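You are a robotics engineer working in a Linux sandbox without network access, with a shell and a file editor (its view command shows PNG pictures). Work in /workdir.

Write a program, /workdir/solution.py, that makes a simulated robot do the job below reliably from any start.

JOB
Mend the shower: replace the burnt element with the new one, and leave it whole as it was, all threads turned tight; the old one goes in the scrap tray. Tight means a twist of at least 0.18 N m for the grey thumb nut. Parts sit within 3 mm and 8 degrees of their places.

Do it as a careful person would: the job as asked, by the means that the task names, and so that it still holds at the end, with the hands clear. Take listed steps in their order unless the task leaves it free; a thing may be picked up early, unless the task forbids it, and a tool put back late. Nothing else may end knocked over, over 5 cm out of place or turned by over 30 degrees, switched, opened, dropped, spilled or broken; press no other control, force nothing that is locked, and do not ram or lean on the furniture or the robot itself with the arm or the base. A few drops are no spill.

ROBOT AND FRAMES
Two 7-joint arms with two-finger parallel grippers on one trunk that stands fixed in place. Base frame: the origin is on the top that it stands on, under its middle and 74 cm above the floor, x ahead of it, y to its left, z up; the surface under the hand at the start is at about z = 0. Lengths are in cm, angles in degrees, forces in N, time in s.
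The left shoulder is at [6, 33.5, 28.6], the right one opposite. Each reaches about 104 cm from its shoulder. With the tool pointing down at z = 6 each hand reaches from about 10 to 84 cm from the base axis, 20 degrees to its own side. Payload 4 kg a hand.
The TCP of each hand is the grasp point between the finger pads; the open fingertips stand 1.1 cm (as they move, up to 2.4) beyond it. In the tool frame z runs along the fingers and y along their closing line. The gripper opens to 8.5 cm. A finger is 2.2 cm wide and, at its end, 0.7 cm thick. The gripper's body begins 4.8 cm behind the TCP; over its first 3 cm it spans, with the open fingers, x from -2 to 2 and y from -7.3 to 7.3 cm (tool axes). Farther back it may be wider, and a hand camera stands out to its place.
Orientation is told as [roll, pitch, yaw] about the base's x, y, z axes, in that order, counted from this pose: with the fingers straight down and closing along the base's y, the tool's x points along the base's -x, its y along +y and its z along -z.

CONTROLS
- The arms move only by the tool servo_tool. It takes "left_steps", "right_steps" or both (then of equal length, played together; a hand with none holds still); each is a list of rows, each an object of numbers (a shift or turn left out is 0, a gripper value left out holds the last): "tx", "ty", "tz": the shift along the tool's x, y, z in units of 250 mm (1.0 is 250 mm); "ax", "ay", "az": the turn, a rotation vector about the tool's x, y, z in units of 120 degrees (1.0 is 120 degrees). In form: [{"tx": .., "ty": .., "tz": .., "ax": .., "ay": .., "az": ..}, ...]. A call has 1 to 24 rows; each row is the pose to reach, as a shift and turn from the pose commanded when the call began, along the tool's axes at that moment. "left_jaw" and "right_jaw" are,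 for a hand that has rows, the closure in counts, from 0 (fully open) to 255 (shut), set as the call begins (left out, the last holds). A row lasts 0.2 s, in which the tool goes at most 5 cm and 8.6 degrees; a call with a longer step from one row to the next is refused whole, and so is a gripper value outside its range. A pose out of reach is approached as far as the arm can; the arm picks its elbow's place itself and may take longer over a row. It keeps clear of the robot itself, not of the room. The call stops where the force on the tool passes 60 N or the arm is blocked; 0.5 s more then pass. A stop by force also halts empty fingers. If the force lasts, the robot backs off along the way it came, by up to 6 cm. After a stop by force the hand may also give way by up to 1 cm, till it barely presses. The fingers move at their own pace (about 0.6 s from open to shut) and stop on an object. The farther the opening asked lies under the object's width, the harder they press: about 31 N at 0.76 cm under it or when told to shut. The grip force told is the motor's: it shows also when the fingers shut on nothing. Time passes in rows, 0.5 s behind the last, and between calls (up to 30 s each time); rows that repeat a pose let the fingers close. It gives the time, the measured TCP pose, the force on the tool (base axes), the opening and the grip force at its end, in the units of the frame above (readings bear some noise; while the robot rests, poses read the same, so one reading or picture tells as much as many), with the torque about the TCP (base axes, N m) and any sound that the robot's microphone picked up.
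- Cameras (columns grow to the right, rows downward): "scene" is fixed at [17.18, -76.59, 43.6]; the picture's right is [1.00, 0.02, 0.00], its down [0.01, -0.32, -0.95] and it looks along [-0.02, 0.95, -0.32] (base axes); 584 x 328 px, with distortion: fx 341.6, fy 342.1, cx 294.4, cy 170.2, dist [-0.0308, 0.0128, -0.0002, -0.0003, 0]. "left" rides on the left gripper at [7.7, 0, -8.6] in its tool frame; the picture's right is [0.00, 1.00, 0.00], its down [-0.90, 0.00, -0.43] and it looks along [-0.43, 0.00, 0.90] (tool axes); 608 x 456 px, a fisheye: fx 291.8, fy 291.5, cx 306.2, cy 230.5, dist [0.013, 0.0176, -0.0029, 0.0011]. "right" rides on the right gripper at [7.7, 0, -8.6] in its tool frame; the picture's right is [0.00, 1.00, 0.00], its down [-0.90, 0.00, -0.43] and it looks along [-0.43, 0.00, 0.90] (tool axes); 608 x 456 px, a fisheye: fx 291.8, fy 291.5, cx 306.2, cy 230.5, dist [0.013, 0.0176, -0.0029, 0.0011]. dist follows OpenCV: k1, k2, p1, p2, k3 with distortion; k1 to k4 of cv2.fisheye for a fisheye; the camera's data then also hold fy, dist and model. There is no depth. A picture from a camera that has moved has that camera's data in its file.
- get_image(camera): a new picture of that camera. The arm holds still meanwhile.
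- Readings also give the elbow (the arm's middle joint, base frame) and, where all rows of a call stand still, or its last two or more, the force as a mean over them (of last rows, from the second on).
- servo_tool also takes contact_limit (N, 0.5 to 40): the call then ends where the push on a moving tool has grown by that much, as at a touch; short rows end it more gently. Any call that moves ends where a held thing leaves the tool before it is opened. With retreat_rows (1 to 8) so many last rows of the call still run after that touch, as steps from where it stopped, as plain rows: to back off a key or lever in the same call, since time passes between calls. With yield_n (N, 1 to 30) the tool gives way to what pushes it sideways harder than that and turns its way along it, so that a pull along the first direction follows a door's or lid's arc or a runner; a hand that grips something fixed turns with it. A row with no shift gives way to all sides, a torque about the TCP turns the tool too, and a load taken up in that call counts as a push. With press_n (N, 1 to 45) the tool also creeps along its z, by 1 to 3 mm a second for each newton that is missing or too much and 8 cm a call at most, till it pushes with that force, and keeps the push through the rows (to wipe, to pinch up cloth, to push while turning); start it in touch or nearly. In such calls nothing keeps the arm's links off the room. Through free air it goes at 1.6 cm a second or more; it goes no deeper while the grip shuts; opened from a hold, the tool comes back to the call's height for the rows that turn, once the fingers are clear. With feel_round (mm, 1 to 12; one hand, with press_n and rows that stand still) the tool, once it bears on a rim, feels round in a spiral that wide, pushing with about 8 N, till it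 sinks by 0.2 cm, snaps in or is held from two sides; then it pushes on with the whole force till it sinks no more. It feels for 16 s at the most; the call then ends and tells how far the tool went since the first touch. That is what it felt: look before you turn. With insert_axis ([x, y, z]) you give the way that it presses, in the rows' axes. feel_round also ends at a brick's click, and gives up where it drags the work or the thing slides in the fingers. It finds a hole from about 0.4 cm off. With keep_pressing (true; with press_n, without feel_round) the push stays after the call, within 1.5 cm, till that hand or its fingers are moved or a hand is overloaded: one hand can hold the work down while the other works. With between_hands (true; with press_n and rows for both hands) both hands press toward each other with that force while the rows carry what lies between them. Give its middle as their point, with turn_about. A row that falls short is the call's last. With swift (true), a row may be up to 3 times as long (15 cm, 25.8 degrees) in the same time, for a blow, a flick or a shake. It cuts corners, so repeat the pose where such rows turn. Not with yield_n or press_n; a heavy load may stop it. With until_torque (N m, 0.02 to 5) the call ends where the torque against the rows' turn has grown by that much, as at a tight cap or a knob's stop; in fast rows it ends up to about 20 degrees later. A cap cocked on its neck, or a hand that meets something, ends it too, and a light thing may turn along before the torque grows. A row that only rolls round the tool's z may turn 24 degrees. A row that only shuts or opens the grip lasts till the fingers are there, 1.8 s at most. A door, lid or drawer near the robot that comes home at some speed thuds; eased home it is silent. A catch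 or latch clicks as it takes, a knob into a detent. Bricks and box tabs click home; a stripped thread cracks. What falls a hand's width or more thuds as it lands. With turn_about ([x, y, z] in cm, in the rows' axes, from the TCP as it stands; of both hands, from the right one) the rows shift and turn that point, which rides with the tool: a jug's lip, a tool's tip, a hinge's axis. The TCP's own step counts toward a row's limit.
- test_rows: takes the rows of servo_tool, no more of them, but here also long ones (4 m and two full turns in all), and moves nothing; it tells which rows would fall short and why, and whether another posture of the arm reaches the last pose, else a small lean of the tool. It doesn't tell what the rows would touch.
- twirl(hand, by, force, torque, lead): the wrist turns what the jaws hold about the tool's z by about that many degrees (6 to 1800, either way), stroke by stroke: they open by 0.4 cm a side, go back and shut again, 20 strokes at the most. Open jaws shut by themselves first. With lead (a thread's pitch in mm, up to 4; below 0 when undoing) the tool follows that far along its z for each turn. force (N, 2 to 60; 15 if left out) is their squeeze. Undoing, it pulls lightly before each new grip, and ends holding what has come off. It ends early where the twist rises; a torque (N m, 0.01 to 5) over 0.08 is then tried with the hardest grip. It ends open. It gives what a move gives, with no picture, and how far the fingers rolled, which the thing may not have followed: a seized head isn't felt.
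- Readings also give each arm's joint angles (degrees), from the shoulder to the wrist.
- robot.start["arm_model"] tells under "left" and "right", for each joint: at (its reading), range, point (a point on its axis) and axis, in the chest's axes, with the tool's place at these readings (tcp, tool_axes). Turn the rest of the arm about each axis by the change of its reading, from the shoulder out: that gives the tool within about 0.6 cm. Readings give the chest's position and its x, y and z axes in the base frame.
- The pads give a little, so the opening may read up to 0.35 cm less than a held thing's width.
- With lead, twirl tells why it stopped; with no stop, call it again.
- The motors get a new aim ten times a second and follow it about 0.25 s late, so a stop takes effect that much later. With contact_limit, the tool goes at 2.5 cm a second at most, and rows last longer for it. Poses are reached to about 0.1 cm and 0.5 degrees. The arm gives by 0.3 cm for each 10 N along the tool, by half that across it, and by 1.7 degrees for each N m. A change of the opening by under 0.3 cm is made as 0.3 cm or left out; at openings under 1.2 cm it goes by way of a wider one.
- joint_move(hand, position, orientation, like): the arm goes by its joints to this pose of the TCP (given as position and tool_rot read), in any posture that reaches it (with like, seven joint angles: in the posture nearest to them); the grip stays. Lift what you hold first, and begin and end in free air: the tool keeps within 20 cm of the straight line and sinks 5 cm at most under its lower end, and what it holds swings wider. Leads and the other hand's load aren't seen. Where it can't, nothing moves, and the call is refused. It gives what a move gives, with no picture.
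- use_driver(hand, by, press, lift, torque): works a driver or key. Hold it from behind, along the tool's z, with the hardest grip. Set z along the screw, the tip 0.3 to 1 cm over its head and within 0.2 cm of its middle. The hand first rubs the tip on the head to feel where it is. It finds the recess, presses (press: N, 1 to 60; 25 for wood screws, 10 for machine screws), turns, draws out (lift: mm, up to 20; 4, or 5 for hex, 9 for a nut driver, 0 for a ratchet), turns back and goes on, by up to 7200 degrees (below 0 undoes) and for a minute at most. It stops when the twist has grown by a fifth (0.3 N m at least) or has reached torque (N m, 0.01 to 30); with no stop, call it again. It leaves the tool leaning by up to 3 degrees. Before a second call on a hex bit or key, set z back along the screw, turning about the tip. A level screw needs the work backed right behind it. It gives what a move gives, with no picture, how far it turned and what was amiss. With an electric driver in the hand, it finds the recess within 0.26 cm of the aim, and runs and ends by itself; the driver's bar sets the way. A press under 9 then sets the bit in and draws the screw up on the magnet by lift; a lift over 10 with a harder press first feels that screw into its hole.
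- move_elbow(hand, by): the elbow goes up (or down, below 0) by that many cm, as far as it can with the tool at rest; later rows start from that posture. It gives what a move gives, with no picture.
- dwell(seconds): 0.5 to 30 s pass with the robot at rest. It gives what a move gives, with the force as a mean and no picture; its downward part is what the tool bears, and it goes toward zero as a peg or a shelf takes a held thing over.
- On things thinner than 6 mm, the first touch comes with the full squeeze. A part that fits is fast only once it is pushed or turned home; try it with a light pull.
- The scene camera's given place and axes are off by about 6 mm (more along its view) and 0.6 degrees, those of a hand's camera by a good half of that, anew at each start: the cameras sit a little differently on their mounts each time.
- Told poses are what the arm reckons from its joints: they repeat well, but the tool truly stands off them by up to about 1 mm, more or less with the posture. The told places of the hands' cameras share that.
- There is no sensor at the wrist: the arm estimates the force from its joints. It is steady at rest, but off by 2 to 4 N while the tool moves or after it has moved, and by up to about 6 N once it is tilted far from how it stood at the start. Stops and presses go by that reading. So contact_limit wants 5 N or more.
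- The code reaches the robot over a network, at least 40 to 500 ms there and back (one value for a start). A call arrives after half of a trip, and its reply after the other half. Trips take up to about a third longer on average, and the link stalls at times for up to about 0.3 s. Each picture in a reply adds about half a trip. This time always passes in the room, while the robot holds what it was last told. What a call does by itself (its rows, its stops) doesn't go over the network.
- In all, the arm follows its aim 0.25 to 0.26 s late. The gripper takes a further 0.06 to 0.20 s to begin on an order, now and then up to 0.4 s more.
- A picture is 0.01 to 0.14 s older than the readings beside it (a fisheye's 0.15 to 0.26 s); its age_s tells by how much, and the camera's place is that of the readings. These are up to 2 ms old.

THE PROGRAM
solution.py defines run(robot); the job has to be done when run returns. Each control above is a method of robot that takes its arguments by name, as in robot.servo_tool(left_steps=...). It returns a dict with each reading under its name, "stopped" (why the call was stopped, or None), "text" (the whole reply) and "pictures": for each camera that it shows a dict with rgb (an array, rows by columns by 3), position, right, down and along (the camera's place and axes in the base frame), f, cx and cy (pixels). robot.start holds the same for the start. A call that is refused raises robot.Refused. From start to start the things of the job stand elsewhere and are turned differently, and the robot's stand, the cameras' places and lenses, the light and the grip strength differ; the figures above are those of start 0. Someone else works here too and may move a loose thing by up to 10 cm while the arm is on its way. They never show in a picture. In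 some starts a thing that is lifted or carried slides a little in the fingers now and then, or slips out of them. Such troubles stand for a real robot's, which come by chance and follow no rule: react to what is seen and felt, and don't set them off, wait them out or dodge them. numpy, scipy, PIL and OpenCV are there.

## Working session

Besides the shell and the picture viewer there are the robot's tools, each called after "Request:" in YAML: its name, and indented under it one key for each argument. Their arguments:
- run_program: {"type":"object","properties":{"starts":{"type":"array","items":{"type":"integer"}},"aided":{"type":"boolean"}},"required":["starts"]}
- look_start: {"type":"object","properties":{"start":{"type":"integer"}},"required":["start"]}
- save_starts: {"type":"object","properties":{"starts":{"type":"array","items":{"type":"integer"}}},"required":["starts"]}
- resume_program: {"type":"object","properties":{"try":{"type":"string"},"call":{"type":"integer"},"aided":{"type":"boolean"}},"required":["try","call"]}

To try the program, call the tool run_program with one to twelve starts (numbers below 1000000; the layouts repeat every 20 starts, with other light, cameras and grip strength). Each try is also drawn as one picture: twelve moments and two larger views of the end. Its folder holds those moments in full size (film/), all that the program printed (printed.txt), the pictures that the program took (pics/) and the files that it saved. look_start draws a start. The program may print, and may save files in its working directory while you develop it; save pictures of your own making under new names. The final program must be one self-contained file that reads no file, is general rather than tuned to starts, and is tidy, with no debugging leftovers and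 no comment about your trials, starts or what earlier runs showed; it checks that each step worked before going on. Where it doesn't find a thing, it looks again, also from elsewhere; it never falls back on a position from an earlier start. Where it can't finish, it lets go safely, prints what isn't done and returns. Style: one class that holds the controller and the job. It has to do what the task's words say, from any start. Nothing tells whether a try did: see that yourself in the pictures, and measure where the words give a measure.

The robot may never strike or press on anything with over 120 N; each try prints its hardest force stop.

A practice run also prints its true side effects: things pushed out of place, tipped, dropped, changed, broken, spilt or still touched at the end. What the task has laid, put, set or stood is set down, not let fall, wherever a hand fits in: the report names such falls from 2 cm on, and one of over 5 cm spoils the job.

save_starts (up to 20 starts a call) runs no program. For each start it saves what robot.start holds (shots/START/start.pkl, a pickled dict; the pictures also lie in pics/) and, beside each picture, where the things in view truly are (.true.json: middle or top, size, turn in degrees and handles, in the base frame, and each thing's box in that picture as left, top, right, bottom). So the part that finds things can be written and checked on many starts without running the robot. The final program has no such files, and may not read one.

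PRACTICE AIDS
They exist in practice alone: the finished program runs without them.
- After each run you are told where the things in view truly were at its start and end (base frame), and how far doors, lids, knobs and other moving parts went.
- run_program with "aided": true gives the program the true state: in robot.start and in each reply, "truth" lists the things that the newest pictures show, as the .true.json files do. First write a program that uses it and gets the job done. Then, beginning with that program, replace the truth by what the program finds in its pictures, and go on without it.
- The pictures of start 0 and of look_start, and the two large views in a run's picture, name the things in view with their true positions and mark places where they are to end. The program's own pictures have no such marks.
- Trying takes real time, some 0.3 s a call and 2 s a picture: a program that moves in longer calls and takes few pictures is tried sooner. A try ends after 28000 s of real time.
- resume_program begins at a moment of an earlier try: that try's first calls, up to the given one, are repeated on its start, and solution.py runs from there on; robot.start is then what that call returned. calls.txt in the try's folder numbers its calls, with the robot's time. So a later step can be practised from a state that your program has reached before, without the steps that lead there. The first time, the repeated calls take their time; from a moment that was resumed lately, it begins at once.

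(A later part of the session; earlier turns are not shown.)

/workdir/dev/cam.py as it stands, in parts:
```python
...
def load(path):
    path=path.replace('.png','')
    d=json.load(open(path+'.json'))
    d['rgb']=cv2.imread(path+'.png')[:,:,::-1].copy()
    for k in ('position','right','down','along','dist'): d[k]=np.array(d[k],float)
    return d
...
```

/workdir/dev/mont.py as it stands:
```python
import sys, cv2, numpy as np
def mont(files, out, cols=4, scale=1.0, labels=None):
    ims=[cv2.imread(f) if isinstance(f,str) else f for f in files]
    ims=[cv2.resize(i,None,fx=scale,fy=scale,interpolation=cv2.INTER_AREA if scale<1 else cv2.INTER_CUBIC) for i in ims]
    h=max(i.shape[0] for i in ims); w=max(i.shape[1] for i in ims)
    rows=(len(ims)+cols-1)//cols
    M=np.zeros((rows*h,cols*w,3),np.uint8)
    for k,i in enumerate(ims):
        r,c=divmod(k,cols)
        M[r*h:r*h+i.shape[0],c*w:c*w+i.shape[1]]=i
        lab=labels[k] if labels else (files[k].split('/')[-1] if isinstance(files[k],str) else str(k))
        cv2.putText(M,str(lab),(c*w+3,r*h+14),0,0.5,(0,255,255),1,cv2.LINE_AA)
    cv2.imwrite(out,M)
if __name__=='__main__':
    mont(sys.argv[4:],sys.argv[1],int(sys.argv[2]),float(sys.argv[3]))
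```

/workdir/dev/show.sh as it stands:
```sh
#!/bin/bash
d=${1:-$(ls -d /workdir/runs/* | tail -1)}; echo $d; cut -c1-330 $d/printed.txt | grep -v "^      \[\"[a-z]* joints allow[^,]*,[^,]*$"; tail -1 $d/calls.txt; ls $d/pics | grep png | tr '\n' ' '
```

View /tmp/a.png

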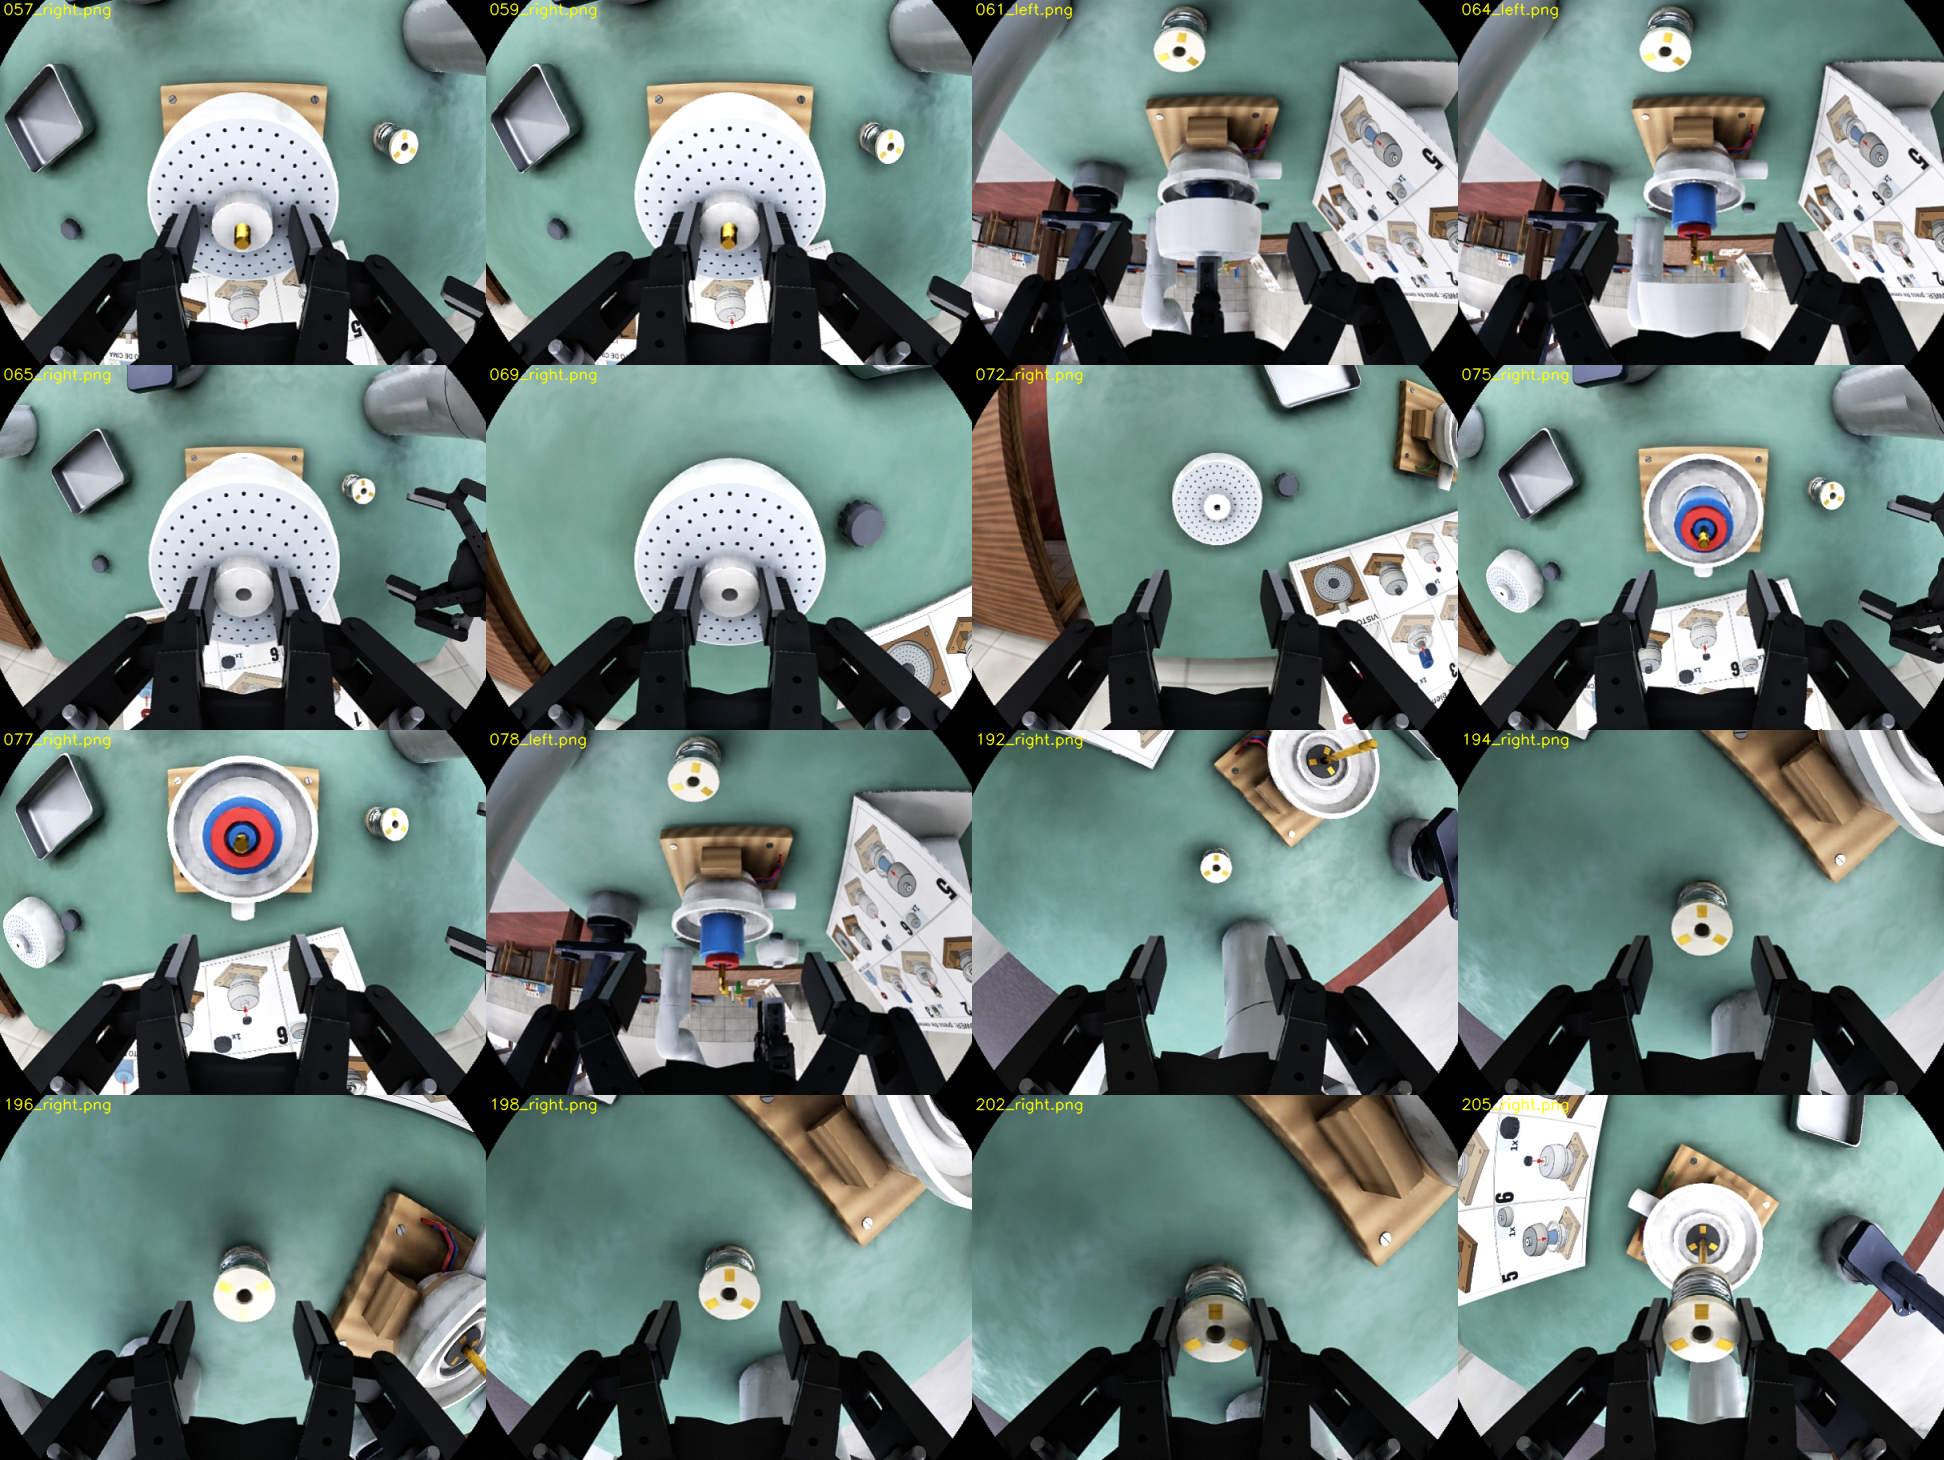

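View /tmp/b.png

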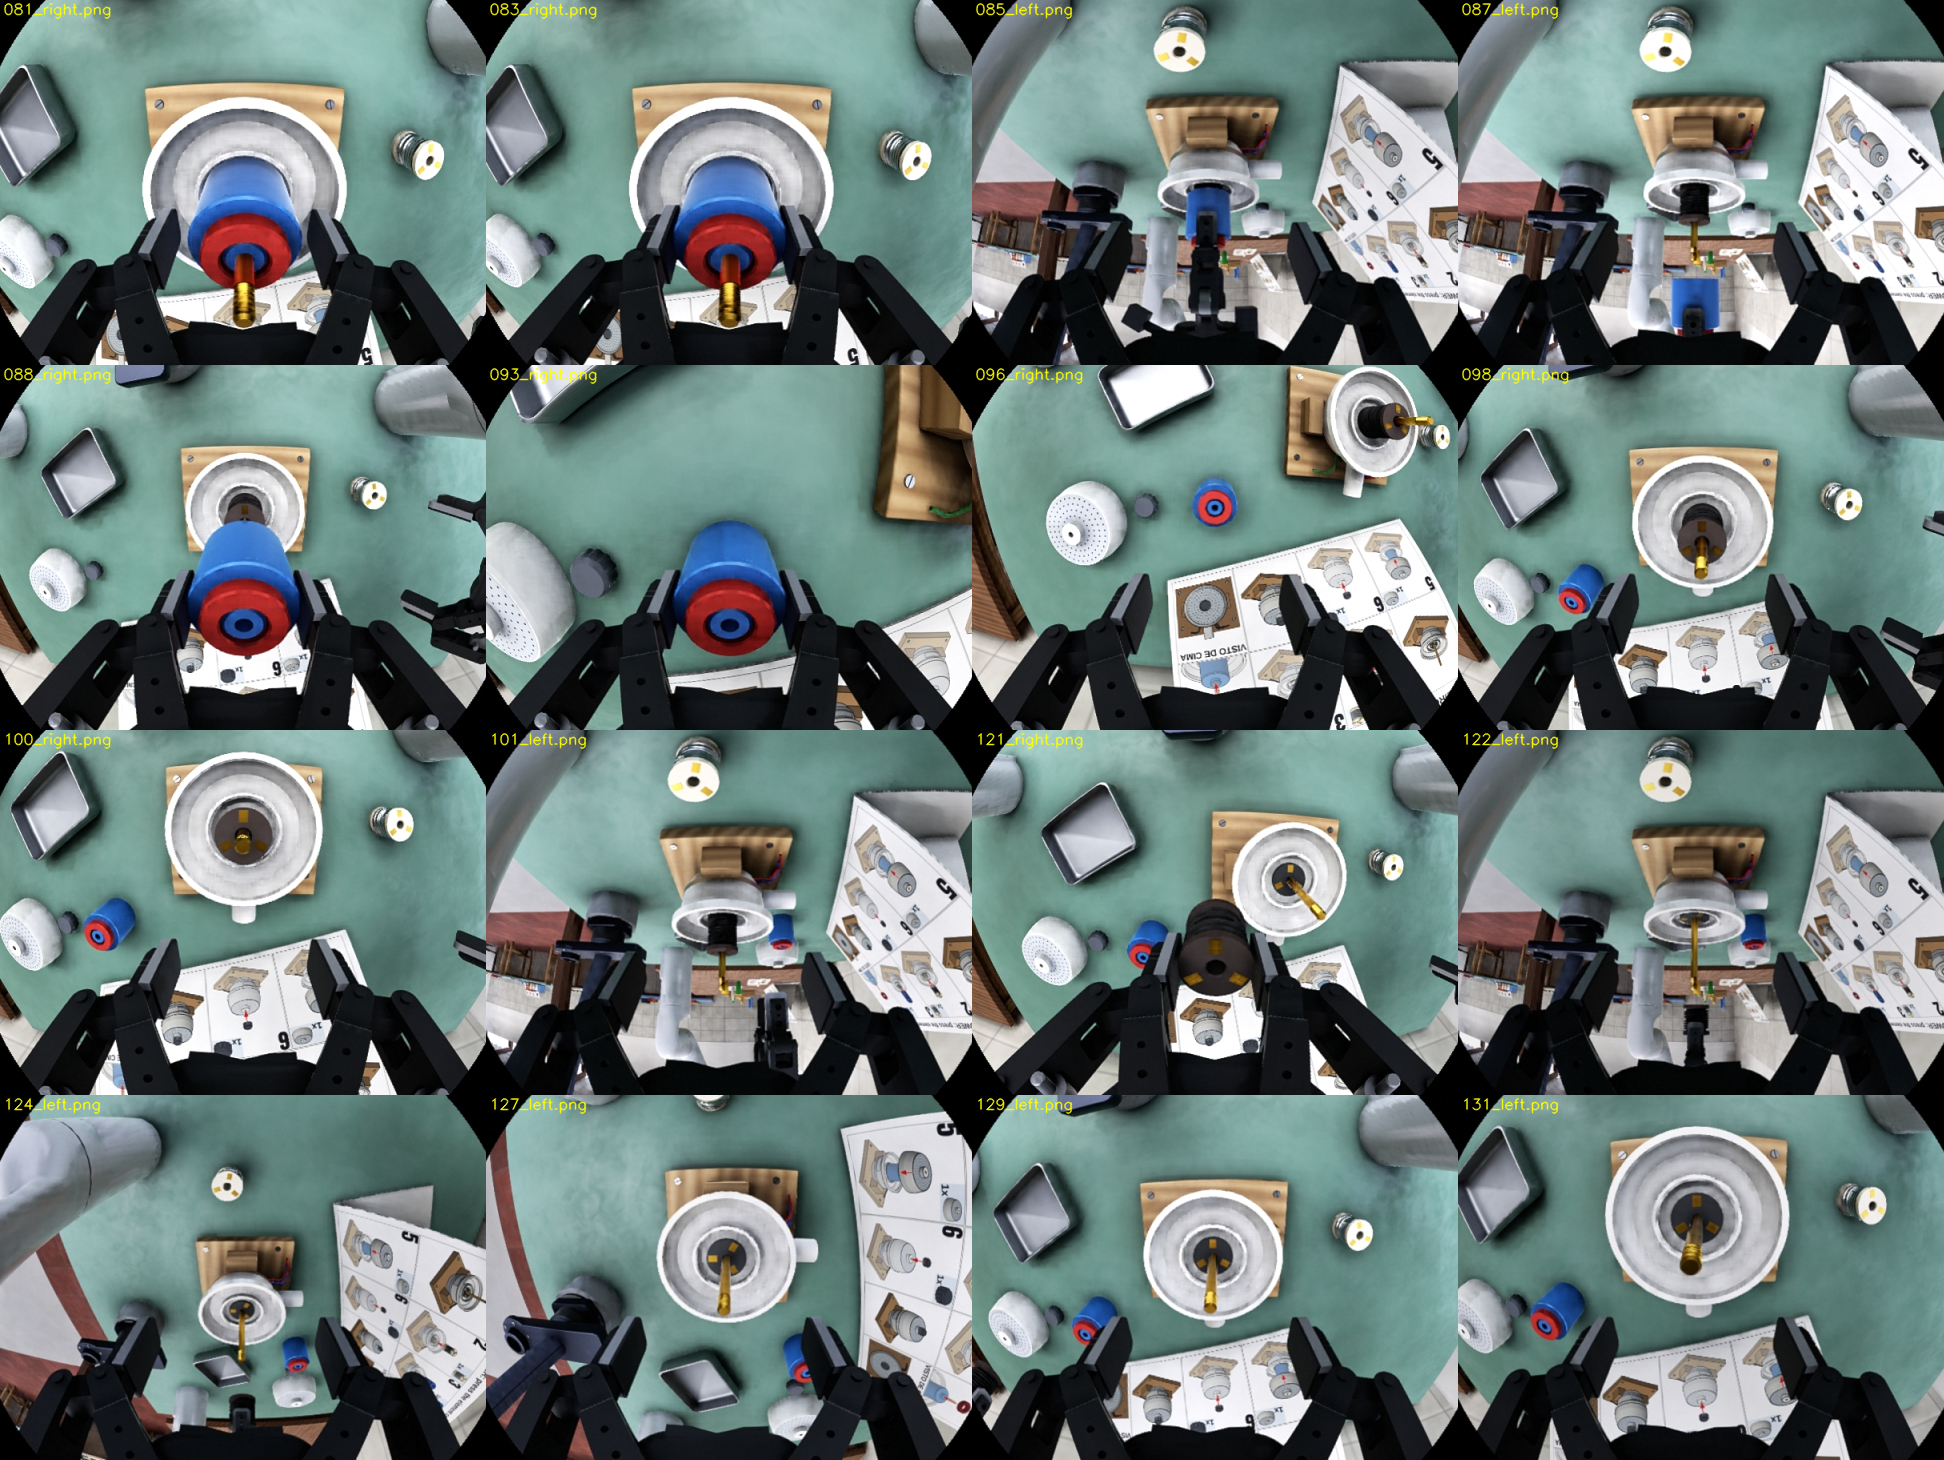

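```bash
cd /workdir; cat > dev/layouts.py <<'E'
import json, glob, pickle, numpy as np
def layout(i):
    d={}
    for f in glob.glob(f'/workdir/shots/{i}/pics/*.true.json'):
        for t in json.load(open(f))['things']:
            d[t['name']]=t
    return d
if __name__=='__main__':
    for i in range(20):
        d=layout(i); st=pickle.load(open(f'/workdir/shots/{i}/start.pkl','rb'))
        g=lambda n,k='centre': (np.round(d[n][k][:2],1).tolist(), d[n]['yaw']) if n in d else None
        def dist(n,k,b): return round(float(np.hypot(*(np.array(d[n][k][:2])-b))),1) if n in d else None
        print(i,'S',g('shower rose') or g('grey thumb nut'),'T',g('scrap','top'),'R%s L%s'%(dist('scrap','top',[6,-33]),dist('scrap','top',[6,33])),'N',g('new element'),'R%s L%s'%(dist('new element','centre',[6,-33]),dist('new element','centre',[6,33])),'LF',g('leaflet'))
    for i in range(20):
        st=pickle.load(open(f'/workdir/shots/{i}/start.pkl','rb'))
        print(i,st['left_position'],st['left_joint angles'],'|',st['right_position'],st['right_joint angles'],st['chest position'])
E
python dev/layouts.py; python - <<'E'
import pickle, json
st=pickle.load(open('/workdir/shots/0/start.pkl','rb'))
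print(st.keys()); print(json.dumps(st['arm_model'])); print(st['text'])
E
```

```text
0 S ([21.5, 10.0], -90.0) T ([16.6, -15.6], -66.0) R20.4 L49.7 N ([19.8, 27.4], 166.0) R62.0 L14.9 LF ([50.2, 6.9], -74.0)
1 S ([21.5, 5.0], -90.0) T ([10.9, -13.5], -81.0) R20.1 L46.8 N ([25.1, 20.2], -37.0) R56.5 L23.0 LF ([53.2, 16.6], -72.0)
2 S ([21.5, 5.0], -90.0) T ([25.2, -13.7], -99.0) R27.2 L50.5 N ([23.4, 24.6], 102.0) R60.2 L19.3 LF ([44.4, 10.7], -90.0)
3 S ([21.5, 0.0], -90.0) T ([19.1, -22.3], -73.0) R16.9 L56.8 N ([25.8, 15.0], -30.0) R51.9 L26.8 LF ([46.8, -0.9], -81.0)
4 S ([21.5, 0.0], -90.0) T ([10.5, -16.7], -119.0) R16.9 L49.9 N ([15.5, 24.9], -33.0) R58.7 L12.5 LF ([50.1, -6.2], -72.0)
5 S ([26.5, 0.0], -90.0) T ([30.1, -22.6], -95.0) R26.2 L60.6 N ([25.9, 17.7], -24.0) R54.5 L25.1 LF None
6 S ([26.5, -5.0], -90.0) T ([21.7, -26.8], -103.0) R16.9 L61.8 N ([31.1, 9.9], -66.0) R49.7 L34.1 LF ([54.2, 4.1], -111.0)
7 S ([21.5, 0.0], -90.0) T ([9.7, -13.7], -76.0) R19.7 L46.8 N ([9.2, -1.5], -154.0) R31.7 L34.6 LF ([56.0, 2.5], -103.0)
8 S ([21.5, 5.0], -90.0) T ([11.0, -14.1], -60.0) R19.6 L47.4 N ([6.1, 15.3], 99.0) R48.3 L17.7 LF ([50.6, 1.5], -110.0)
9 S ([21.5, 5.0], -90.0) T ([26.8, -15.6], -69.0) R27.1 L52.9 N ([10.5, 17.6], 43.0) R50.8 L16.0 LF ([48.2, -5.7], -98.0)
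10 S ([21.5, 0.0], -90.0) T ([23.6, -19.9], -93.0) R21.9 L55.8 N ([23.5, 16.3], 127.0) R52.3 L24.2 LF ([55.8, -9.1], -100.0)
11 S ([16.5, -10.0], -90.0) T ([20.0, -32.1], -100.0) R14.0 L66.6 N ([22.8, 7.2], -132.0) R43.6 L30.8 LF ([50.7, -14.2], -85.0)
12 S ([21.5, 5.0], -90.0) T ([16.2, -19.1], -103.0) R17.2 L53.1 N ([6.4, 18.8], 118.0) R51.8 L14.2 LF ([49.7, 2.6], -107.0)
13 S ([26.5, 10.0], -90.0) T ([28.2, -14.7], -113.0) R28.8 L52.6 N ([14.0, 22.2], 154.0) R55.8 L13.4 LF ([56.1, 6.6], -97.0)
14 S ([26.5, -5.0], -90.0) T ([25.1, -31.3], -126.0) R19.2 L67.1 N ([30.7, 10.9], -15.0) R50.4 L33.1 LF ([59.2, -4.8], -93.0)
15 S ([21.5, 0.0], -90.0) T ([19.7, -19.7], -66.0) R19.1 L54.5 N ([24.1, 17.2], -165.0) R53.4 L24.0 LF ([48.6, -1.1], -75.0)
16 S ([21.5, 5.0], -90.0) T ([11.4, -17.8], -98.0) R16.1 L51.1 N ([31.9, 15.9], 131.0) R55.3 L31.0 LF ([59.4, 3.7], -87.0)
17 S ([26.5, 10.0], -90.0) T ([24.6, -10.7], -62.0) R29.0 L47.5 N ([30.9, 31.9], 90.0) R69.5 L24.9 LF ([47.3, 6.7], -86.0)
18 S ([21.5, 10.0], -90.0) T ([28.4, -14.7], -91.0) R28.9 L52.7 N ([12.2, 24.1], 127.0) R57.4 L10.8 LF ([49.5, 0.4], -98.0)
19 S ([26.5, 0.0], -90.0) T ([23.2, -25.6], -53.0) R18.7 L61.1 N ([22.9, 21.9], -142.0) R57.4 L20.2 LF ([57.9, 9.3], -90.0)
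0 [41.12, 42.05, 43.3] [-1.8, 6.6, 15.3, 76.5, -1.8, 97.0, -163.3] | [45.94, -2.05, 36.08] [35.7, 27.1, -3.5, 61.1, 1.6, 91.8, 141.2] [0.01, 0.01, 28.59]
1 [35.87, 28.8, 37.12] [-63.4, 27.8, -106.1, 94.9, 26.7, 93.1, 136.9] | [37.02, -6.73, 44.39] [39.8, 13.4, -0.3, 65.9, 0.1, 100.7, 139.8] [-0.01, -0.01, 28.59]
2 [32.18, 19.44, 41.0] [28.5, -2.6, 1.4, 90.2, 0.1, 92.5, 152.9] | [45.31, -7.79, 32.98] [20.0, 23.0, -19.6, 74.7, 7.6, 83.6, 141.0] [-0.01, -0.0, 28.6]
3 [35.93, 11.24, 41.1] [27.2, 8.0, -10.5, 78.9, 1.5, 93.2, 142.6] | [32.55, -18.98, 42.09] [29.4, -1.7, 1.6, 87.3, 0.1, 94.5, 152.2] [-0.01, -0.0, 28.58]
4 [34.06, 16.0, 41.7] [15.5, 2.5, -16.4, 83.9, 0.7, 93.7, 148.2] | [42.11, -18.48, 36.66] [-19.1, 17.7, -56.4, 82.6, 14.6, 87.4, 143.3] [0.0, -0.01, 28.56]
5 [34.3, 15.26, 42.75] [12.3, 3.8, -21.3, 80.8, 1.3, 95.8, 146.8] | [33.2, -17.81, 45.39] [30.8, 0.2, 2.0, 79.3, -0.1, 100.4, 151.1] [0.0, 0.02, 28.56]
6 [45.46, 7.1, 37.14] [22.0, 23.2, -18.4, 66.7, 7.1, 91.1, 141.1] | [37.46, -26.66, 37.82] [121.0, -31.5, 70.3, 93.9, 29.7, 96.7, 130.0] [0.02, -0.01, 28.58]
7 [36.54, 8.77, 41.14] [33.3, 10.7, -6.4, 75.4, 1.2, 94.0, 140.6] | [40.29, -22.17, 37.39] [-38.3, 19.5, -77.2, 86.1, 19.2, 89.3, 141.7] [-0.01, 0.0, 28.57]
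8 [42.88, 33.43, 40.65] [118.1, -23.5, 90.8, 81.9, 23.7, 97.1, 155.8] | [36.45, -9.19, 36.84] [23.4, 11.0, -18.1, 83.5, 3.4, 86.1, 138.6] [0.01, -0.01, 28.58]
9 [32.68, 18.66, 39.55] [26.2, -1.5, -1.8, 91.7, -0.1, 89.7, 152.1] | [36.33, -9.73, 36.08] [21.5, 10.5, -19.5, 85.5, 3.5, 84.5, 139.0] [-0.01, -0.0, 28.58]
10 [35.24, 13.22, 41.31] [14.8, 6.4, -22.0, 80.7, 2.4, 93.5, 143.4] | [33.25, -17.52, 45.18] [32.0, 0.4, 2.8, 79.5, -0.1, 100.0, 150.7] [0.01, 0.0, 28.61]
11 [37.51, -2.4, 46.0] [49.8, 24.7, 3.5, 46.4, -1.5, 108.9, 132.9] | [38.29, -49.62, 37.47] [0.5, 6.8, 32.5, 87.6, -3.6, 86.7, -148.0] [0.01, -0.01, 28.6]
12 [37.1, 27.18, 35.93] [117.7, -30.3, 71.1, 97.8, 28.6, 92.5, 132.1] | [36.01, -11.0, 37.21] [19.3, 9.0, -20.2, 85.2, 3.1, 86.3, 140.5] [-0.03, 0.02, 28.57]
13 [30.29, 22.26, 42.23] [100.9, -18.0, 54.2, 92.7, 14.6, 97.8, 134.1] | [37.63, -0.73, 32.97] [45.3, 19.5, -0.1, 78.4, 0.0, 82.1, 134.6] [-0.0, -0.01, 28.57]
14 [37.46, 4.33, 45.64] [44.4, 16.6, 3.3, 59.2, -0.8, 104.2, 138.5] | [39.19, -24.07, 37.1] [-46.8, 22.6, -87.9, 88.9, 22.6, 90.2, 139.1] [0.01, -0.02, 28.56]
15 [35.31, 12.98, 45.45] [29.9, 6.5, -5.0, 72.5, 0.6, 101.0, 145.2] | [35.43, -12.63, 42.57] [31.1, 6.4, -4.0, 77.9, 0.5, 95.8, 144.9] [0.01, 0.01, 28.58]
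16 [32.7, 18.61, 40.73] [26.3, -1.4, -1.8, 89.5, 0.0, 91.9, 152.0] | [36.97, -6.78, 39.17] [40.3, 12.5, 0.2, 76.6, 0.0, 90.9, 140.0] [0.01, -0.0, 28.59]
17 [34.87, 30.0, 42.06] [-67.7, 26.0, -110.3, 87.3, 24.8, 101.1, 140.4] | [37.29, -4.85, 40.88] [41.7, 14.8, -0.2, 70.5, 0.0, 94.7, 138.2] [-0.01, 0.01, 28.58]
18 [38.93, 37.94, 40.56] [102.7, -28.4, 74.1, 87.4, 27.7, 99.8, 154.5] | [45.99, 1.7, 35.98] [35.3, 31.4, -11.4, 54.9, 5.9, 94.1, 135.3] [0.01, -0.0, 28.61]
19 [35.9, 11.42, 39.98] [16.1, 8.6, -23.6, 80.9, 3.5, 91.1, 140.5] | [35.64, -12.1, 36.91] [13.0, 8.1, -25.9, 87.2, 3.6, 85.5, 141.0] [0.0, 0.0, 28.58]
dict_keys(['stopped', 'text', 'clock', 'left_position', 'left_tool_rot', 'left_ft_force', 'left_wrist_torque', 'left_finger_gap', 'left_finger_force', 'left_joint angles', 'left_elbow', 'right_position', 'right_tool_rot', 'right_ft_force', 'right_wrist_torque', 'right_finger_gap', 'right_finger_force', 'right_joint angles', 'right_elbow', 'chest position', 'chest axes', 'pictures', 'arm_model'])
{"left": {"at": [-1.76, 6.6, 15.34, 76.46, -1.78, 97.04, -163.31], "range": [[-175.0, 175.0], [-126.0, 126.0], [-175.0, 175.0], [2.0, 145.0], [-175.0, 175.0], [-117.0, 117.0], [-175.0, 175.0]], "point": [[6.0, 33.0, -12.83], [5.98, 33.54, 0.0], [8.38, 34.25, 20.9], [10.99, 33.71, 41.78], [30.97, 39.07, 44.36], [41.04, 42.09, 45.68], [41.08, 42.08, 28.94]], "axis": [[0.0, 0.0, -1.0], [-0.0306, 0.9995, 0.0], [0.115, 0.0035, 0.9934], [-0.2921, 0.9559, 0.0304], [0.95, 0.2864, 0.1248], [-0.2886, 0.9575, -0.0005], [0.0022, 0.0002, -1.0]], "slides": [false, false, false, false, false, false, false], "tcp": [41.12, 42.08, 14.74], "tool_axes": [[-1.0, -0.0014, -0.0022], [-0.0014, 1.0, 0.0002], [0.0022, 0.0002, -1.0]]}, "right": {"at": [35.7, 27.15, -3.54, 61.13, 1.62, 91.76, 141.19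], "range": [[-175.0, 175.0], [-126.0, 126.0], [-175.0, 175.0], [2.0, 145.0], [-175.0, 175.0], [-117.0, 117.0], [-175.0, 175.0]], "point": [[6.0, -33.0, -12.83], [6.31, -33.44, 0.0], [14.48, -28.35, 18.72], [21.88, -22.25, 37.46], [37.71, -8.7, 38.12], [45.95, -2.06, 38.45], [45.95, -2.04, 21.7]], "axis": [[0.0, 0.0, 1.0], [-0.5835, 0.8121, 0.0], [-0.3706, -0.2663, -0.8898], [-0.627, 0.7785, 0.0282], [-0.779, -0.6263, -0.0309], [-0.6266, 0.7793, -0.0001], [-0.0002, 0.0001, 1.0]], "slides": [false, false, false, false, false, false, false], "tcp": [45.95, -2.04, 7.5], "tool_axes": [[-1.0, 0.0001, -0.0002], [0.0001, 1.0, -0.0001], [0.0002, -0.0001, -1.0]]}}
clock: 0.0
left_position: [41.12, 42.05, 43.3]
left_tool_rot: [0.0, -0.1, 0.1]
left_ft_force: [0.0, 0.0, 0.0]
left_wrist_torque: [0.0, 0.0, 0.0]
left_finger_gap: 8.52
left_finger_force: 0.0
left_joint angles: [-1.8, 6.6, 15.3, 76.5, -1.8, 97.0, -163.3]
left_elbow: [11.0, 33.7, 70.4]
right_position: [45.94, -2.05, 36.08]
right_tool_rot: [0.0, 0.0, 0.0]
right_ft_force: [0.0, 0.0, 0.0]
right_wrist_torque: [0.0, 0.0, 0.0]
right_finger_gap: 8.52
right_finger_force: 0.0
right_joint angles: [35.7, 27.1, -3.5, 61.1, 1.6, 91.8, 141.2]
right_elbow: [21.89, -22.31, 66.0]
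chest position: [0.01, 0.01, 28.59]
chest axes: [[1.0, -0.0002, 0.0], [0.0002, 1.0, 0.0], [0.0, 0.0, 1.0]]
```

```bash
cd /workdir; grep -ho "'name': '[^']*'" runs/*/printed.txt | sort | uniq -c; dev/show.sh runs/012_start0 | cut -c1-260 | head -70; cat runs/013_start0/printed.txt | cut -c1-420 | head -40
```

```text
     10 'name': 'blue heating chamber'
     13 'name': 'burnt element'
     15 'name': 'grey thumb nut'
      7 'name': 'leaflet'
     17 'name': 'new element'
      8 'name': 'red sealing ring'
      6 'name': 'scrap tray'
      7 'name': 'scrap'
     17 'name': 'shower rose'
runs/012_start0
on [21.42, 10.01, 12.9] [-0.1, -0.1, 120.1] F [0.1, 0.6, -2.8]   ([21.4, 10.0, 10.4], 1, 150.0)
push [21.46, 10.0, 12.79] [-0.1, -0.1, 120.1] F [-0.1, 1.9, -1.9]   ([21.5, 10.0, 10.3], 1, 150.0)
push [21.46, 10.01, 12.68] [-0.2, -0.1, 120.1] F [1.6, 1.1, -2.0]   ([21.5, 10.0, 10.2], 0, 150.0)
push [21.47, 10.01, 12.67] [-0.1, -0.1, 120.1] F [0.7, 1.0, -1.5]   ([21.5, 10.0, 10.2], 0, 150.0)
push [21.46, 10.0, 12.58] [-0.1, -0.1, 120.1] F [0.4, 1.0, 1.4]   ([21.5, 10.0, 10.1], 0, 150.0)
push [21.47, 10.01, 12.57] [-0.1, -0.1, 120.1] F [0.2, 1.0, 3.9]   ([21.5, 10.0, 10.1], 0, 150.0)
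push [21.48, 10.03, 12.57] [-0.1, -0.1, 120.1] F [0.0, 0.5, 6.1]   ([21.5, 10.0, 10.1], 0, 150.0)
push [21.49, 10.03, 12.57] [-0.1, -0.1, 120.1] F [0.1, 0.4, 5.9]   ([21.5, 10.0, 10.1], 0, 150.0)
push [21.5, 10.04, 12.56] [-0.1, -0.1, 120.1] F [-0.2, -0.3, 8.0]   ([21.5, 10.0, 10.1], 0, 150.0)
push [21.49, 10.04, 12.56] [-0.2, 0.0, 120.0] F [0.7, -0.7, 9.6]   ([21.5, 10.0, 10.1], 0, 150.0)
push [21.5, 10.05, 12.56] [-0.1, -0.1, 120.1] F [-0.4, -1.5, 12.2]   ([21.5, 10.0, 10.1], 0, 150.0)
push [21.52, 10.08, 12.57] [-0.2, -0.1, 120.0] F [0.5, -1.9, 13.6]   ([21.5, 10.1, 10.1], 0, 150.0)
push [21.54, 10.08, 12.57] [-0.1, -0.1, 120.1] F [-0.7, -2.7, 16.0]   ([21.5, 10.1, 10.1], 0, 150.0)
push [21.5, 10.02, 12.45] [-0.1, -0.2, 120.0] F [2.0, -4.6, 14.6]  snap ([21.5, 10.0, 10.0], 0, 150.0)
push [21.5, 10.02, 12.45] [-0.1, -0.2, 120.0] F [0.7, -4.1, 16.8]   ([21.5, 10.0, 10.0], 0, 150.0)
    TRUTH {'name': 'new element', 'centre': [21.5, 10.0, 10.0], 'size': [3.8, 3.8, 4.4], 'yaw': 150.0, 'tilt': 0, 'foot_top_z': [7.8, 12.2]}
pull [21.5, 10.02, 12.45] [-0.1, -0.2, 120.1] F [1.0, -3.7, 14.7]   ([21.5, 10.0, 10.0], 0, 150.0)
pull [21.5, 10.02, 12.45] [-0.1, -0.2, 120.1] F [1.1, -3.3, 12.8]   ([21.5, 10.0, 10.0], 0, 150.0)
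pull [21.5, 10.02, 12.45] [-0.1, -0.2, 120.0] F [1.3, -2.6, 10.7]   ([21.5, 10.0, 10.0], 0, 150.0)
pull [21.5, 10.02, 12.45] [-0.1, -0.2, 120.1] F [1.5, -1.9, 8.8]   ([21.5, 10.0, 10.0], 0, 150.0)
pull [21.5, 10.02, 12.45] [-0.1, -0.2, 120.1] F [1.6, -1.5, 6.9]   ([21.5, 10.0, 10.0], 0, 150.0)
pull [21.5, 10.02, 12.45] [-0.1, -0.2, 120.1] F [1.7, -0.9, 4.6]   ([21.5, 10.0, 10.0], 0, 150.0)
pull [21.5, 10.02, 12.45] [-0.1, -0.2, 120.1] F [1.9, -0.2, 2.9]   ([21.5, 10.0, 10.0], 0, 150.0)
pull [21.5, 10.02, 12.45] [-0.1, -0.2, 120.1] F [2.3, 0.3, 0.9]   ([21.5, 10.0, 10.0], 0, 150.0)
pull [21.5, 10.02, 12.45] [-0.1, -0.2, 120.1] F [2.2, 0.9, -1.7]   ([21.5, 10.0, 10.0], 0, 150.0)
pull [21.5, 10.02, 12.45] [-0.1, -0.2, 120.1] F [2.3, 1.3, -4.6]   ([21.5, 10.0, 10.0], 0, 150.0)
pull [21.5, 10.02, 12.45] [-0.1, -0.2, 120.1] F [2.3, 1.3, -7.9]   ([21.5, 10.0, 10.0], 0, 150.0)
relax [21.5, 10.02, 12.45] [-0.1, -0.2, 120.1] F [1.7, 0.2, -2.7]   ([21.5, 10.0, 10.0], 0, 150.0)
open [21.51, 10.03, 12.45] [-0.1, -0.2, 120.1] F [2.1, 0.8, -2.1]   ([21.5, 10.0, 10.0], 0, 150.0)
    TRUTH {'name': 'new element', 'centre': [21.5, 10.0, 10.0], 'size': [3.8, 3.8, 4.4], 'yaw': 150.0, 'tilt': 0, 'foot_top_z': [7.8, 12.2]}
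grip [33.14, -7.98, 5.2] [-0.1, 0.0, -90.1] F [0.7, 2.1, -2.2]   ([33.1, -8.0, 3.1], 0, -90.0)
    TRUTH {'name': 'blue heating chamber', 'centre': [21.5, 10.0, 21.9], 'size': [5.4, 5.3, 6.2], 'yaw': -60.0, 'tilt': 0, 'foot_top_z': [18.7, 25.0]}
on [21.5, 10.03, 12.59] [-0.1, 0.1, -60.1] F [-0.1, 1.2, -1.3] stop  ([21.5, 10.0, 10.5], 0, -60.0)
open [21.51, 10.04, 12.59] [-0.1, 0.1, -60.1] F [0.0, 1.5, -1.7]   ([21.5, 10.0, 10.5], 0, -60.0)
    TRUTH {'name': 'blue heating chamber', 'centre': [21.5, 10.0, 10.5], 'size': [5.4, 5.3, 6.2], 'yaw': -60.0, 'tilt': 0, 'foot_top_z': [7.4, 13.6]}
    TRUTH {'name': 'red sealing ring', 'centre': [21.6, 10.0, 13.3], 'size': [4.0, 4.0, 1.0], 'yaw': -60.0, 'tilt': 0, 'foot_top_z': [12.8, 13.8]}
grip [36.12, -27.93, 7.41] [0.0, -0.2, -90.0] F [-0.4, 1.5, -0.4]   ([36.1, -27.9, 3.2], 0, -90.0)
    TRUTH {'name': 'shower rose', 'centre': [21.5, 10.1, 22.7], 'size': [12.6, 12.6, 6.3], 'yaw': -60.0, 'tilt': 0, 'foot_top_z': [19.5, 26.0]}
   above (0, 0) [21.52, 10.01, 20.11] [-0.4, -0.1, -60.0] F [-1.1, -0.2, -1.7]   ([21.4, 10.1, 15.9], 0, -60.0)
   down [21.56, 9.99, 17.88] [0.0, -0.2, -60.0] F [-1.4, 0.3, -1.3]   ([21.5, 10.1, 13.6], 0, -60.0)
   above (0.1, 0) [21.64, 9.96, 20.25] [0.0, 0.0, -60.0] F [1.5, 2.7, -2.8]   ([21.6, 10.0, 16.0], 0, -60.0)
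   down [21.61, 9.98, 17.87] [-0.1, 0.0, -60.0] F [-3.7, 1.9, -2.4]   ([21.5, 10.0, 13.6], 0, -60.0)
   above (0, 0.15) [21.57, 10.11, 20.23] [0.0, 0.0, -60.0] F [-1.0, 2.4, -3.1]   ([21.5, 10.2, 16.0], 0, -60.0)
   down [21.55, 10.03, 19.37] [0.0, -0.1, -60.1] F [0.1, -1.8, -4.1] stop  ([21.5, 10.1, 15.1], 0, -60.0)
   above (-0.2, 0) [21.31, 10.0, 20.24] [0.0, 0.0, -60.0] F [-0.3, 1.9, -0.9]   ([21.3, 10.1, 16.0], 0, -60.0)
   down [21.35, 10.0, 19.49] [0.1, -0.1, -60.1] F [1.7, 0.5, -1.7] stop  ([21.3, 10.1, 15.3], 0, -60.0)
   above (0, -0.25) [21.5, 9.75, 20.2] [0.0, 0.0, -60.0] F [0.2, 1.1, -2.2]   ([21.5, 9.8, 16.0], 0, -60.0)
   down [21.54, 9.86, 17.92] [0.1, 0.1, -60.0] F [-0.3, 3.9, -1.6]   ([21.5, 9.9, 13.7], 0, -60.0)
   above (0.3, 0) [21.85, 9.98, 20.21] [0.0, 0.0, -60.0] F [-1.6, 1.5, -2.3]   ([21.8, 10.0, 16.0], 0, -60.0)
   down [21.76, 9.99, 19.49] [-0.2, 0.0, -60.0] F [-0.3, -0.3, -0.2] stop  ([21.7, 10.0, 15.2], 0, -60.0)
   above (0, 0.4) [21.44, 10.41, 20.22] [0.3, -0.2, -60.0] F [0.5, -1.3, -2.9]   ([21.4, 10.5, 16.0], 0, -60.0)
   down [21.42, 10.39, 19.66] [0.2, -0.3, -60.0] F [-0.8, 2.4, -1.1] stop  ([21.4, 10.4, 15.4], 0, -60.0)
on [21.49, 9.96, 16.67] [0.2, -0.2, -60.0] F [0.5, 0.5, 0.0] stop  ([21.5, 10.0, 12.4], 0, -60.0)
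open [21.48, 9.96, 16.66] [0.2, -0.3, -60.0] F [0.1, 1.1, -0.7]   ([21.5, 10.0, 12.4], 0, -60.0)
    TRUTH {'name': 'shower rose', 'centre': [21.5, 10.0, 12.4], 'size': [12.6, 12.6, 6.3], 'yaw': -60.0, 'tilt': 0, 'foot_top_z': [9.3, 15.6]}
grip [34.03, -18.0, 2.73] [0.0, 0.0, -89.9] F [1.1, 1.7, -1.6]   ([34.0, -18.0, 1.0], 0, 87.0)
    TRUTH {'name': 'grey thumb nut', 'centre': [21.5, 10.1, 22.2], 'size': [3.4, 3.4, 1.9], 'yaw': 57.0, 'tilt': 0, 'foot_top_z': [21.2, 23.1]}
   above (0, 0) [21.53, 9.98, 20.12] [0.1, 0.1, -120.0] F [0.5, 2.2, -0.7]   ([21.5, 10.0, 18.4], 0, 57.0)
   down [21.52, 9.94, 19.07] [0.1, 0.1, -119.9] F [0.9, 2.5, -2.0] stop  ([21.5, 10.0, 17.3], 0, 57.0)
   above (0.1, 0) [21.55, 9.95, 20.08] [-0.3, -0.2, -119.9] F [0.7, 1.6, -3.9]   ([21.5, 10.0, 18.3], 0, 57.0)
   down [21.54, 9.97, 19.08] [-0.2, -0.2, -120.0] F [-0.6, 2.4, -0.5] stop  ([21.5, 10.0, 17.3], 0, 56.0)
   above (0, 0.15) [21.58, 10.07, 20.11] [-0.3, -0.1, -119.9] F [0.1, 0.4, -2.2]   ([21.6, 10.1, 18.3], 0, 56.0)
   down [21.58, 10.13, 19.45] [-0.3, -0.2, -120.0] F [-2.4, 0.5, -2.7] stop  ([21.5, 10.2, 17.7], 0, 56.0)
   above (-0.2, 0) [21.24, 10.01, 20.1] [0.1, 0.1, -120.0] F [2.3, 1.3, -2.4]   ([21.2, 10.1, 18.3], 0, 56.0)
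   down [21.21, 10.01, 19.54] [0.1, 0.1, -120.0] F [0.5, 0.8, -2.3] stop  ([21.2, 10.1, 17.7], 0, 56.0)
   above (0, -0.25) [21.5, 9.74, 20.13] [0.4, -0.3, -120.0] F [1.0, 0.7, -3.0]   ([21.5, 9.8, 18.4], 1, 56.0)
   down [21.5, 9.8, 19.47] [0.4, -0.3, -120.0] F [-1.0, -1.8, -0.8] stop  ([21.5, 9.8, 17.7], 1, 56.0)
   above (0.3, 0) [21.79, 10.02, 20.09] [-0.3, -0.1, -120.0] F [-1.0, 0.9, -2.1]   ([21.8, 10.1, 18.3], 0, 56.0)
   down [21.79, 10.02, 19.52] [-0.3, -0.2, -120.0] F [0.5, 0.1, -1.8] stop  ([21.8, 10.1, 17.8], 0, 56.0)
on [21.51, 9.97, 19.09] [0.1, 0.1, -120.1] F [0.1, -0.4, 0.1] stop  ([21.5, 10.0, 17.3], 0, 56.0)
twirl {'by': 360, 'force': 20, 'lead': 1.25, 'torque': 0.2} [21.52, 9.93, 18.99] [0.3, 0.1, 60.1] F [1.8, 1.2, -1.9]   ([21.5, 10.0, 17.2], 0, 56.0)
      814.5 [-0.11, 0.36, 0.02] 5.08 [90.2, 28.2, 30.2, 95.5, -16.2, 60.7, -174.7] ['chest position: [0.01, 0.01, 28.59]', 'chest axes: [[1.0, 0.0, 0.0], [0.0, 1.0, 0.0], [0.0, 0.0, 1.0]]', 'fingers rolled: 360.0', 'strokes: 3']
twirl {'by': 900, 'force': 20, 'lead': 1.25, 'torque': 0.2} [21.56, 10.01, 18.72] [0.3, -0.5, 60.0] F [-0.9, 0.4, -3.0]   ([21.5, 10.0, 16.9], 0, 56.0)
      874.1 [0.02, -0.09, 0.21] 5.08 [89.4, 27.9, 28.8, 96.1, -15.5, 59.4, -175.5] ['chest position: [0.01, 0.01, 28.59]', 'chest axes: [[1.0, 0.0, 0.0], [0.0, 1.0, 0.0], [0.0, 0.0, 1.0]]', 'fingers rolled: 720.0', 'strokes: 5']
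twirl {'by': 900, 'force': 20, 'lead': 1.25, 'torque': 0.2} [21.54, 10.0, 18.58] [-0.4, -0.7, 60.4] F [0.7, 1.0, -1.2]   ([21.5, 10.0, 16.7], 0, 55.0)
      934.6 [-0.18, 0.19, 0.11] 5.08 [90.6, 28.1, 30.0, 96.5, -15.5, 58.9, -175.3] ['chest position: [0.01, 0.01, 28.59]', 'chest axes: [[1.0, 0.0, 0.0], [0.0, 1.0, 0.0], [0.0, 0.0, 1.0]]', 'fingers rolled: 720.0', 'strokes: 5']
twirl {'by': 900, 'force': 20, 'lead': 1.25, 'torque': 0.2} [21.48, 9.92, 18.52] [0.1, 0.3, -123.5] F [0.8, 1.3, -1.7] stop  ([21.5, 10.0, 16.5], 0, 41.0)
      984.4 [-0.19, 0.16, 0.01] 5.0 [59.2, 27.8, -16.0, 95.0, 9.0, 58.1, -21.7] ['chest axes: [[1.0, 0.0, 0.0], [0.0, 1.0, 0.0], [0.0, 0.0, 1.0]]', 'fingers rolled: 360.0', 'strokes: 5', 'stopped: the twist at the wrist rose to the torque asked for']
twirl {'by': 180, 'force': 40, 'lead': 1.25, 'torque': 0.2} [21.48, 9.92, 18.52] [0.1, 0.3, -124.9] F [0.6, 2.8, -1.3] stop  ([21.5, 10.0, 16.5], 0, 40.0)
      997.4 [-0.4, 0.03, -0.01] 4.92 [59.3, 27.8, -15.8, 95.0, 8.8, 58.1, -22.9] ['chest axes: [[1.0, 0.0, 0.0], [0.0, 1.0, 0.0], [0.0, 0.0, 1.0]]', 'fingers rolled: 1.0', 'strokes: 2', 'stopped: the twist at the wrist rose to the torque asked for']
twirl {'by': 180, 'force': 40, 'lead': 1.25, 'torque': 0.3} [21.49, 9.93, 18.51] [0.0, 0.3, -126.1] F [0.5, 3.7, -2.1] stop  ([21.5, 10.0, 16.5], 0, 38.0)
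      1010.3 [-0.62, 0.16, 0.07] 4.92 [59.5, 27.8, -15.5, 95.1, 8.6, 58.0, -23.9] ['chest axes: [[1.0, 0.0, 0.0], [0.0, 1.0, 0.0], [0.0, 0.0, 1.0]]', 'fingers rolled: 2.0', 'strokes: 2', 'stopped: the twist at the wrist rose to the torque asked for']
twirl {'by': 180, 'force': 40, 'lead': 1.25, 'torque': 0.4} [21.5, 9.95, 18.51] [0.0, 0.3, -132.0] F [0.6, 1.4, -2.8] stop  ([21.5, 10.0, 16.5], 0, 33.0)
      1023.2 [-0.39, 0.22, 0.27] 4.92 [60.4, 27.6, -14.1, 95.1, 7.8, 57.9, -29.1] ['chest axes: [[1.0, 0.0, 0.0], [0.0, 1.0, 0.0], [0.0, 0.0, 1.0]]', 'fingers rolled: 1.0', 'strokes: 2', 'stopped: the twist at the wrist rose to the torque asked for']
```

```bash
cd /workdir; python dev/mont.py /tmp/a.png 5 0.62 $(for i in $(seq 0 19); do echo shots/$i/pics/000_scene.png; done)
```

```text
(no output)
```

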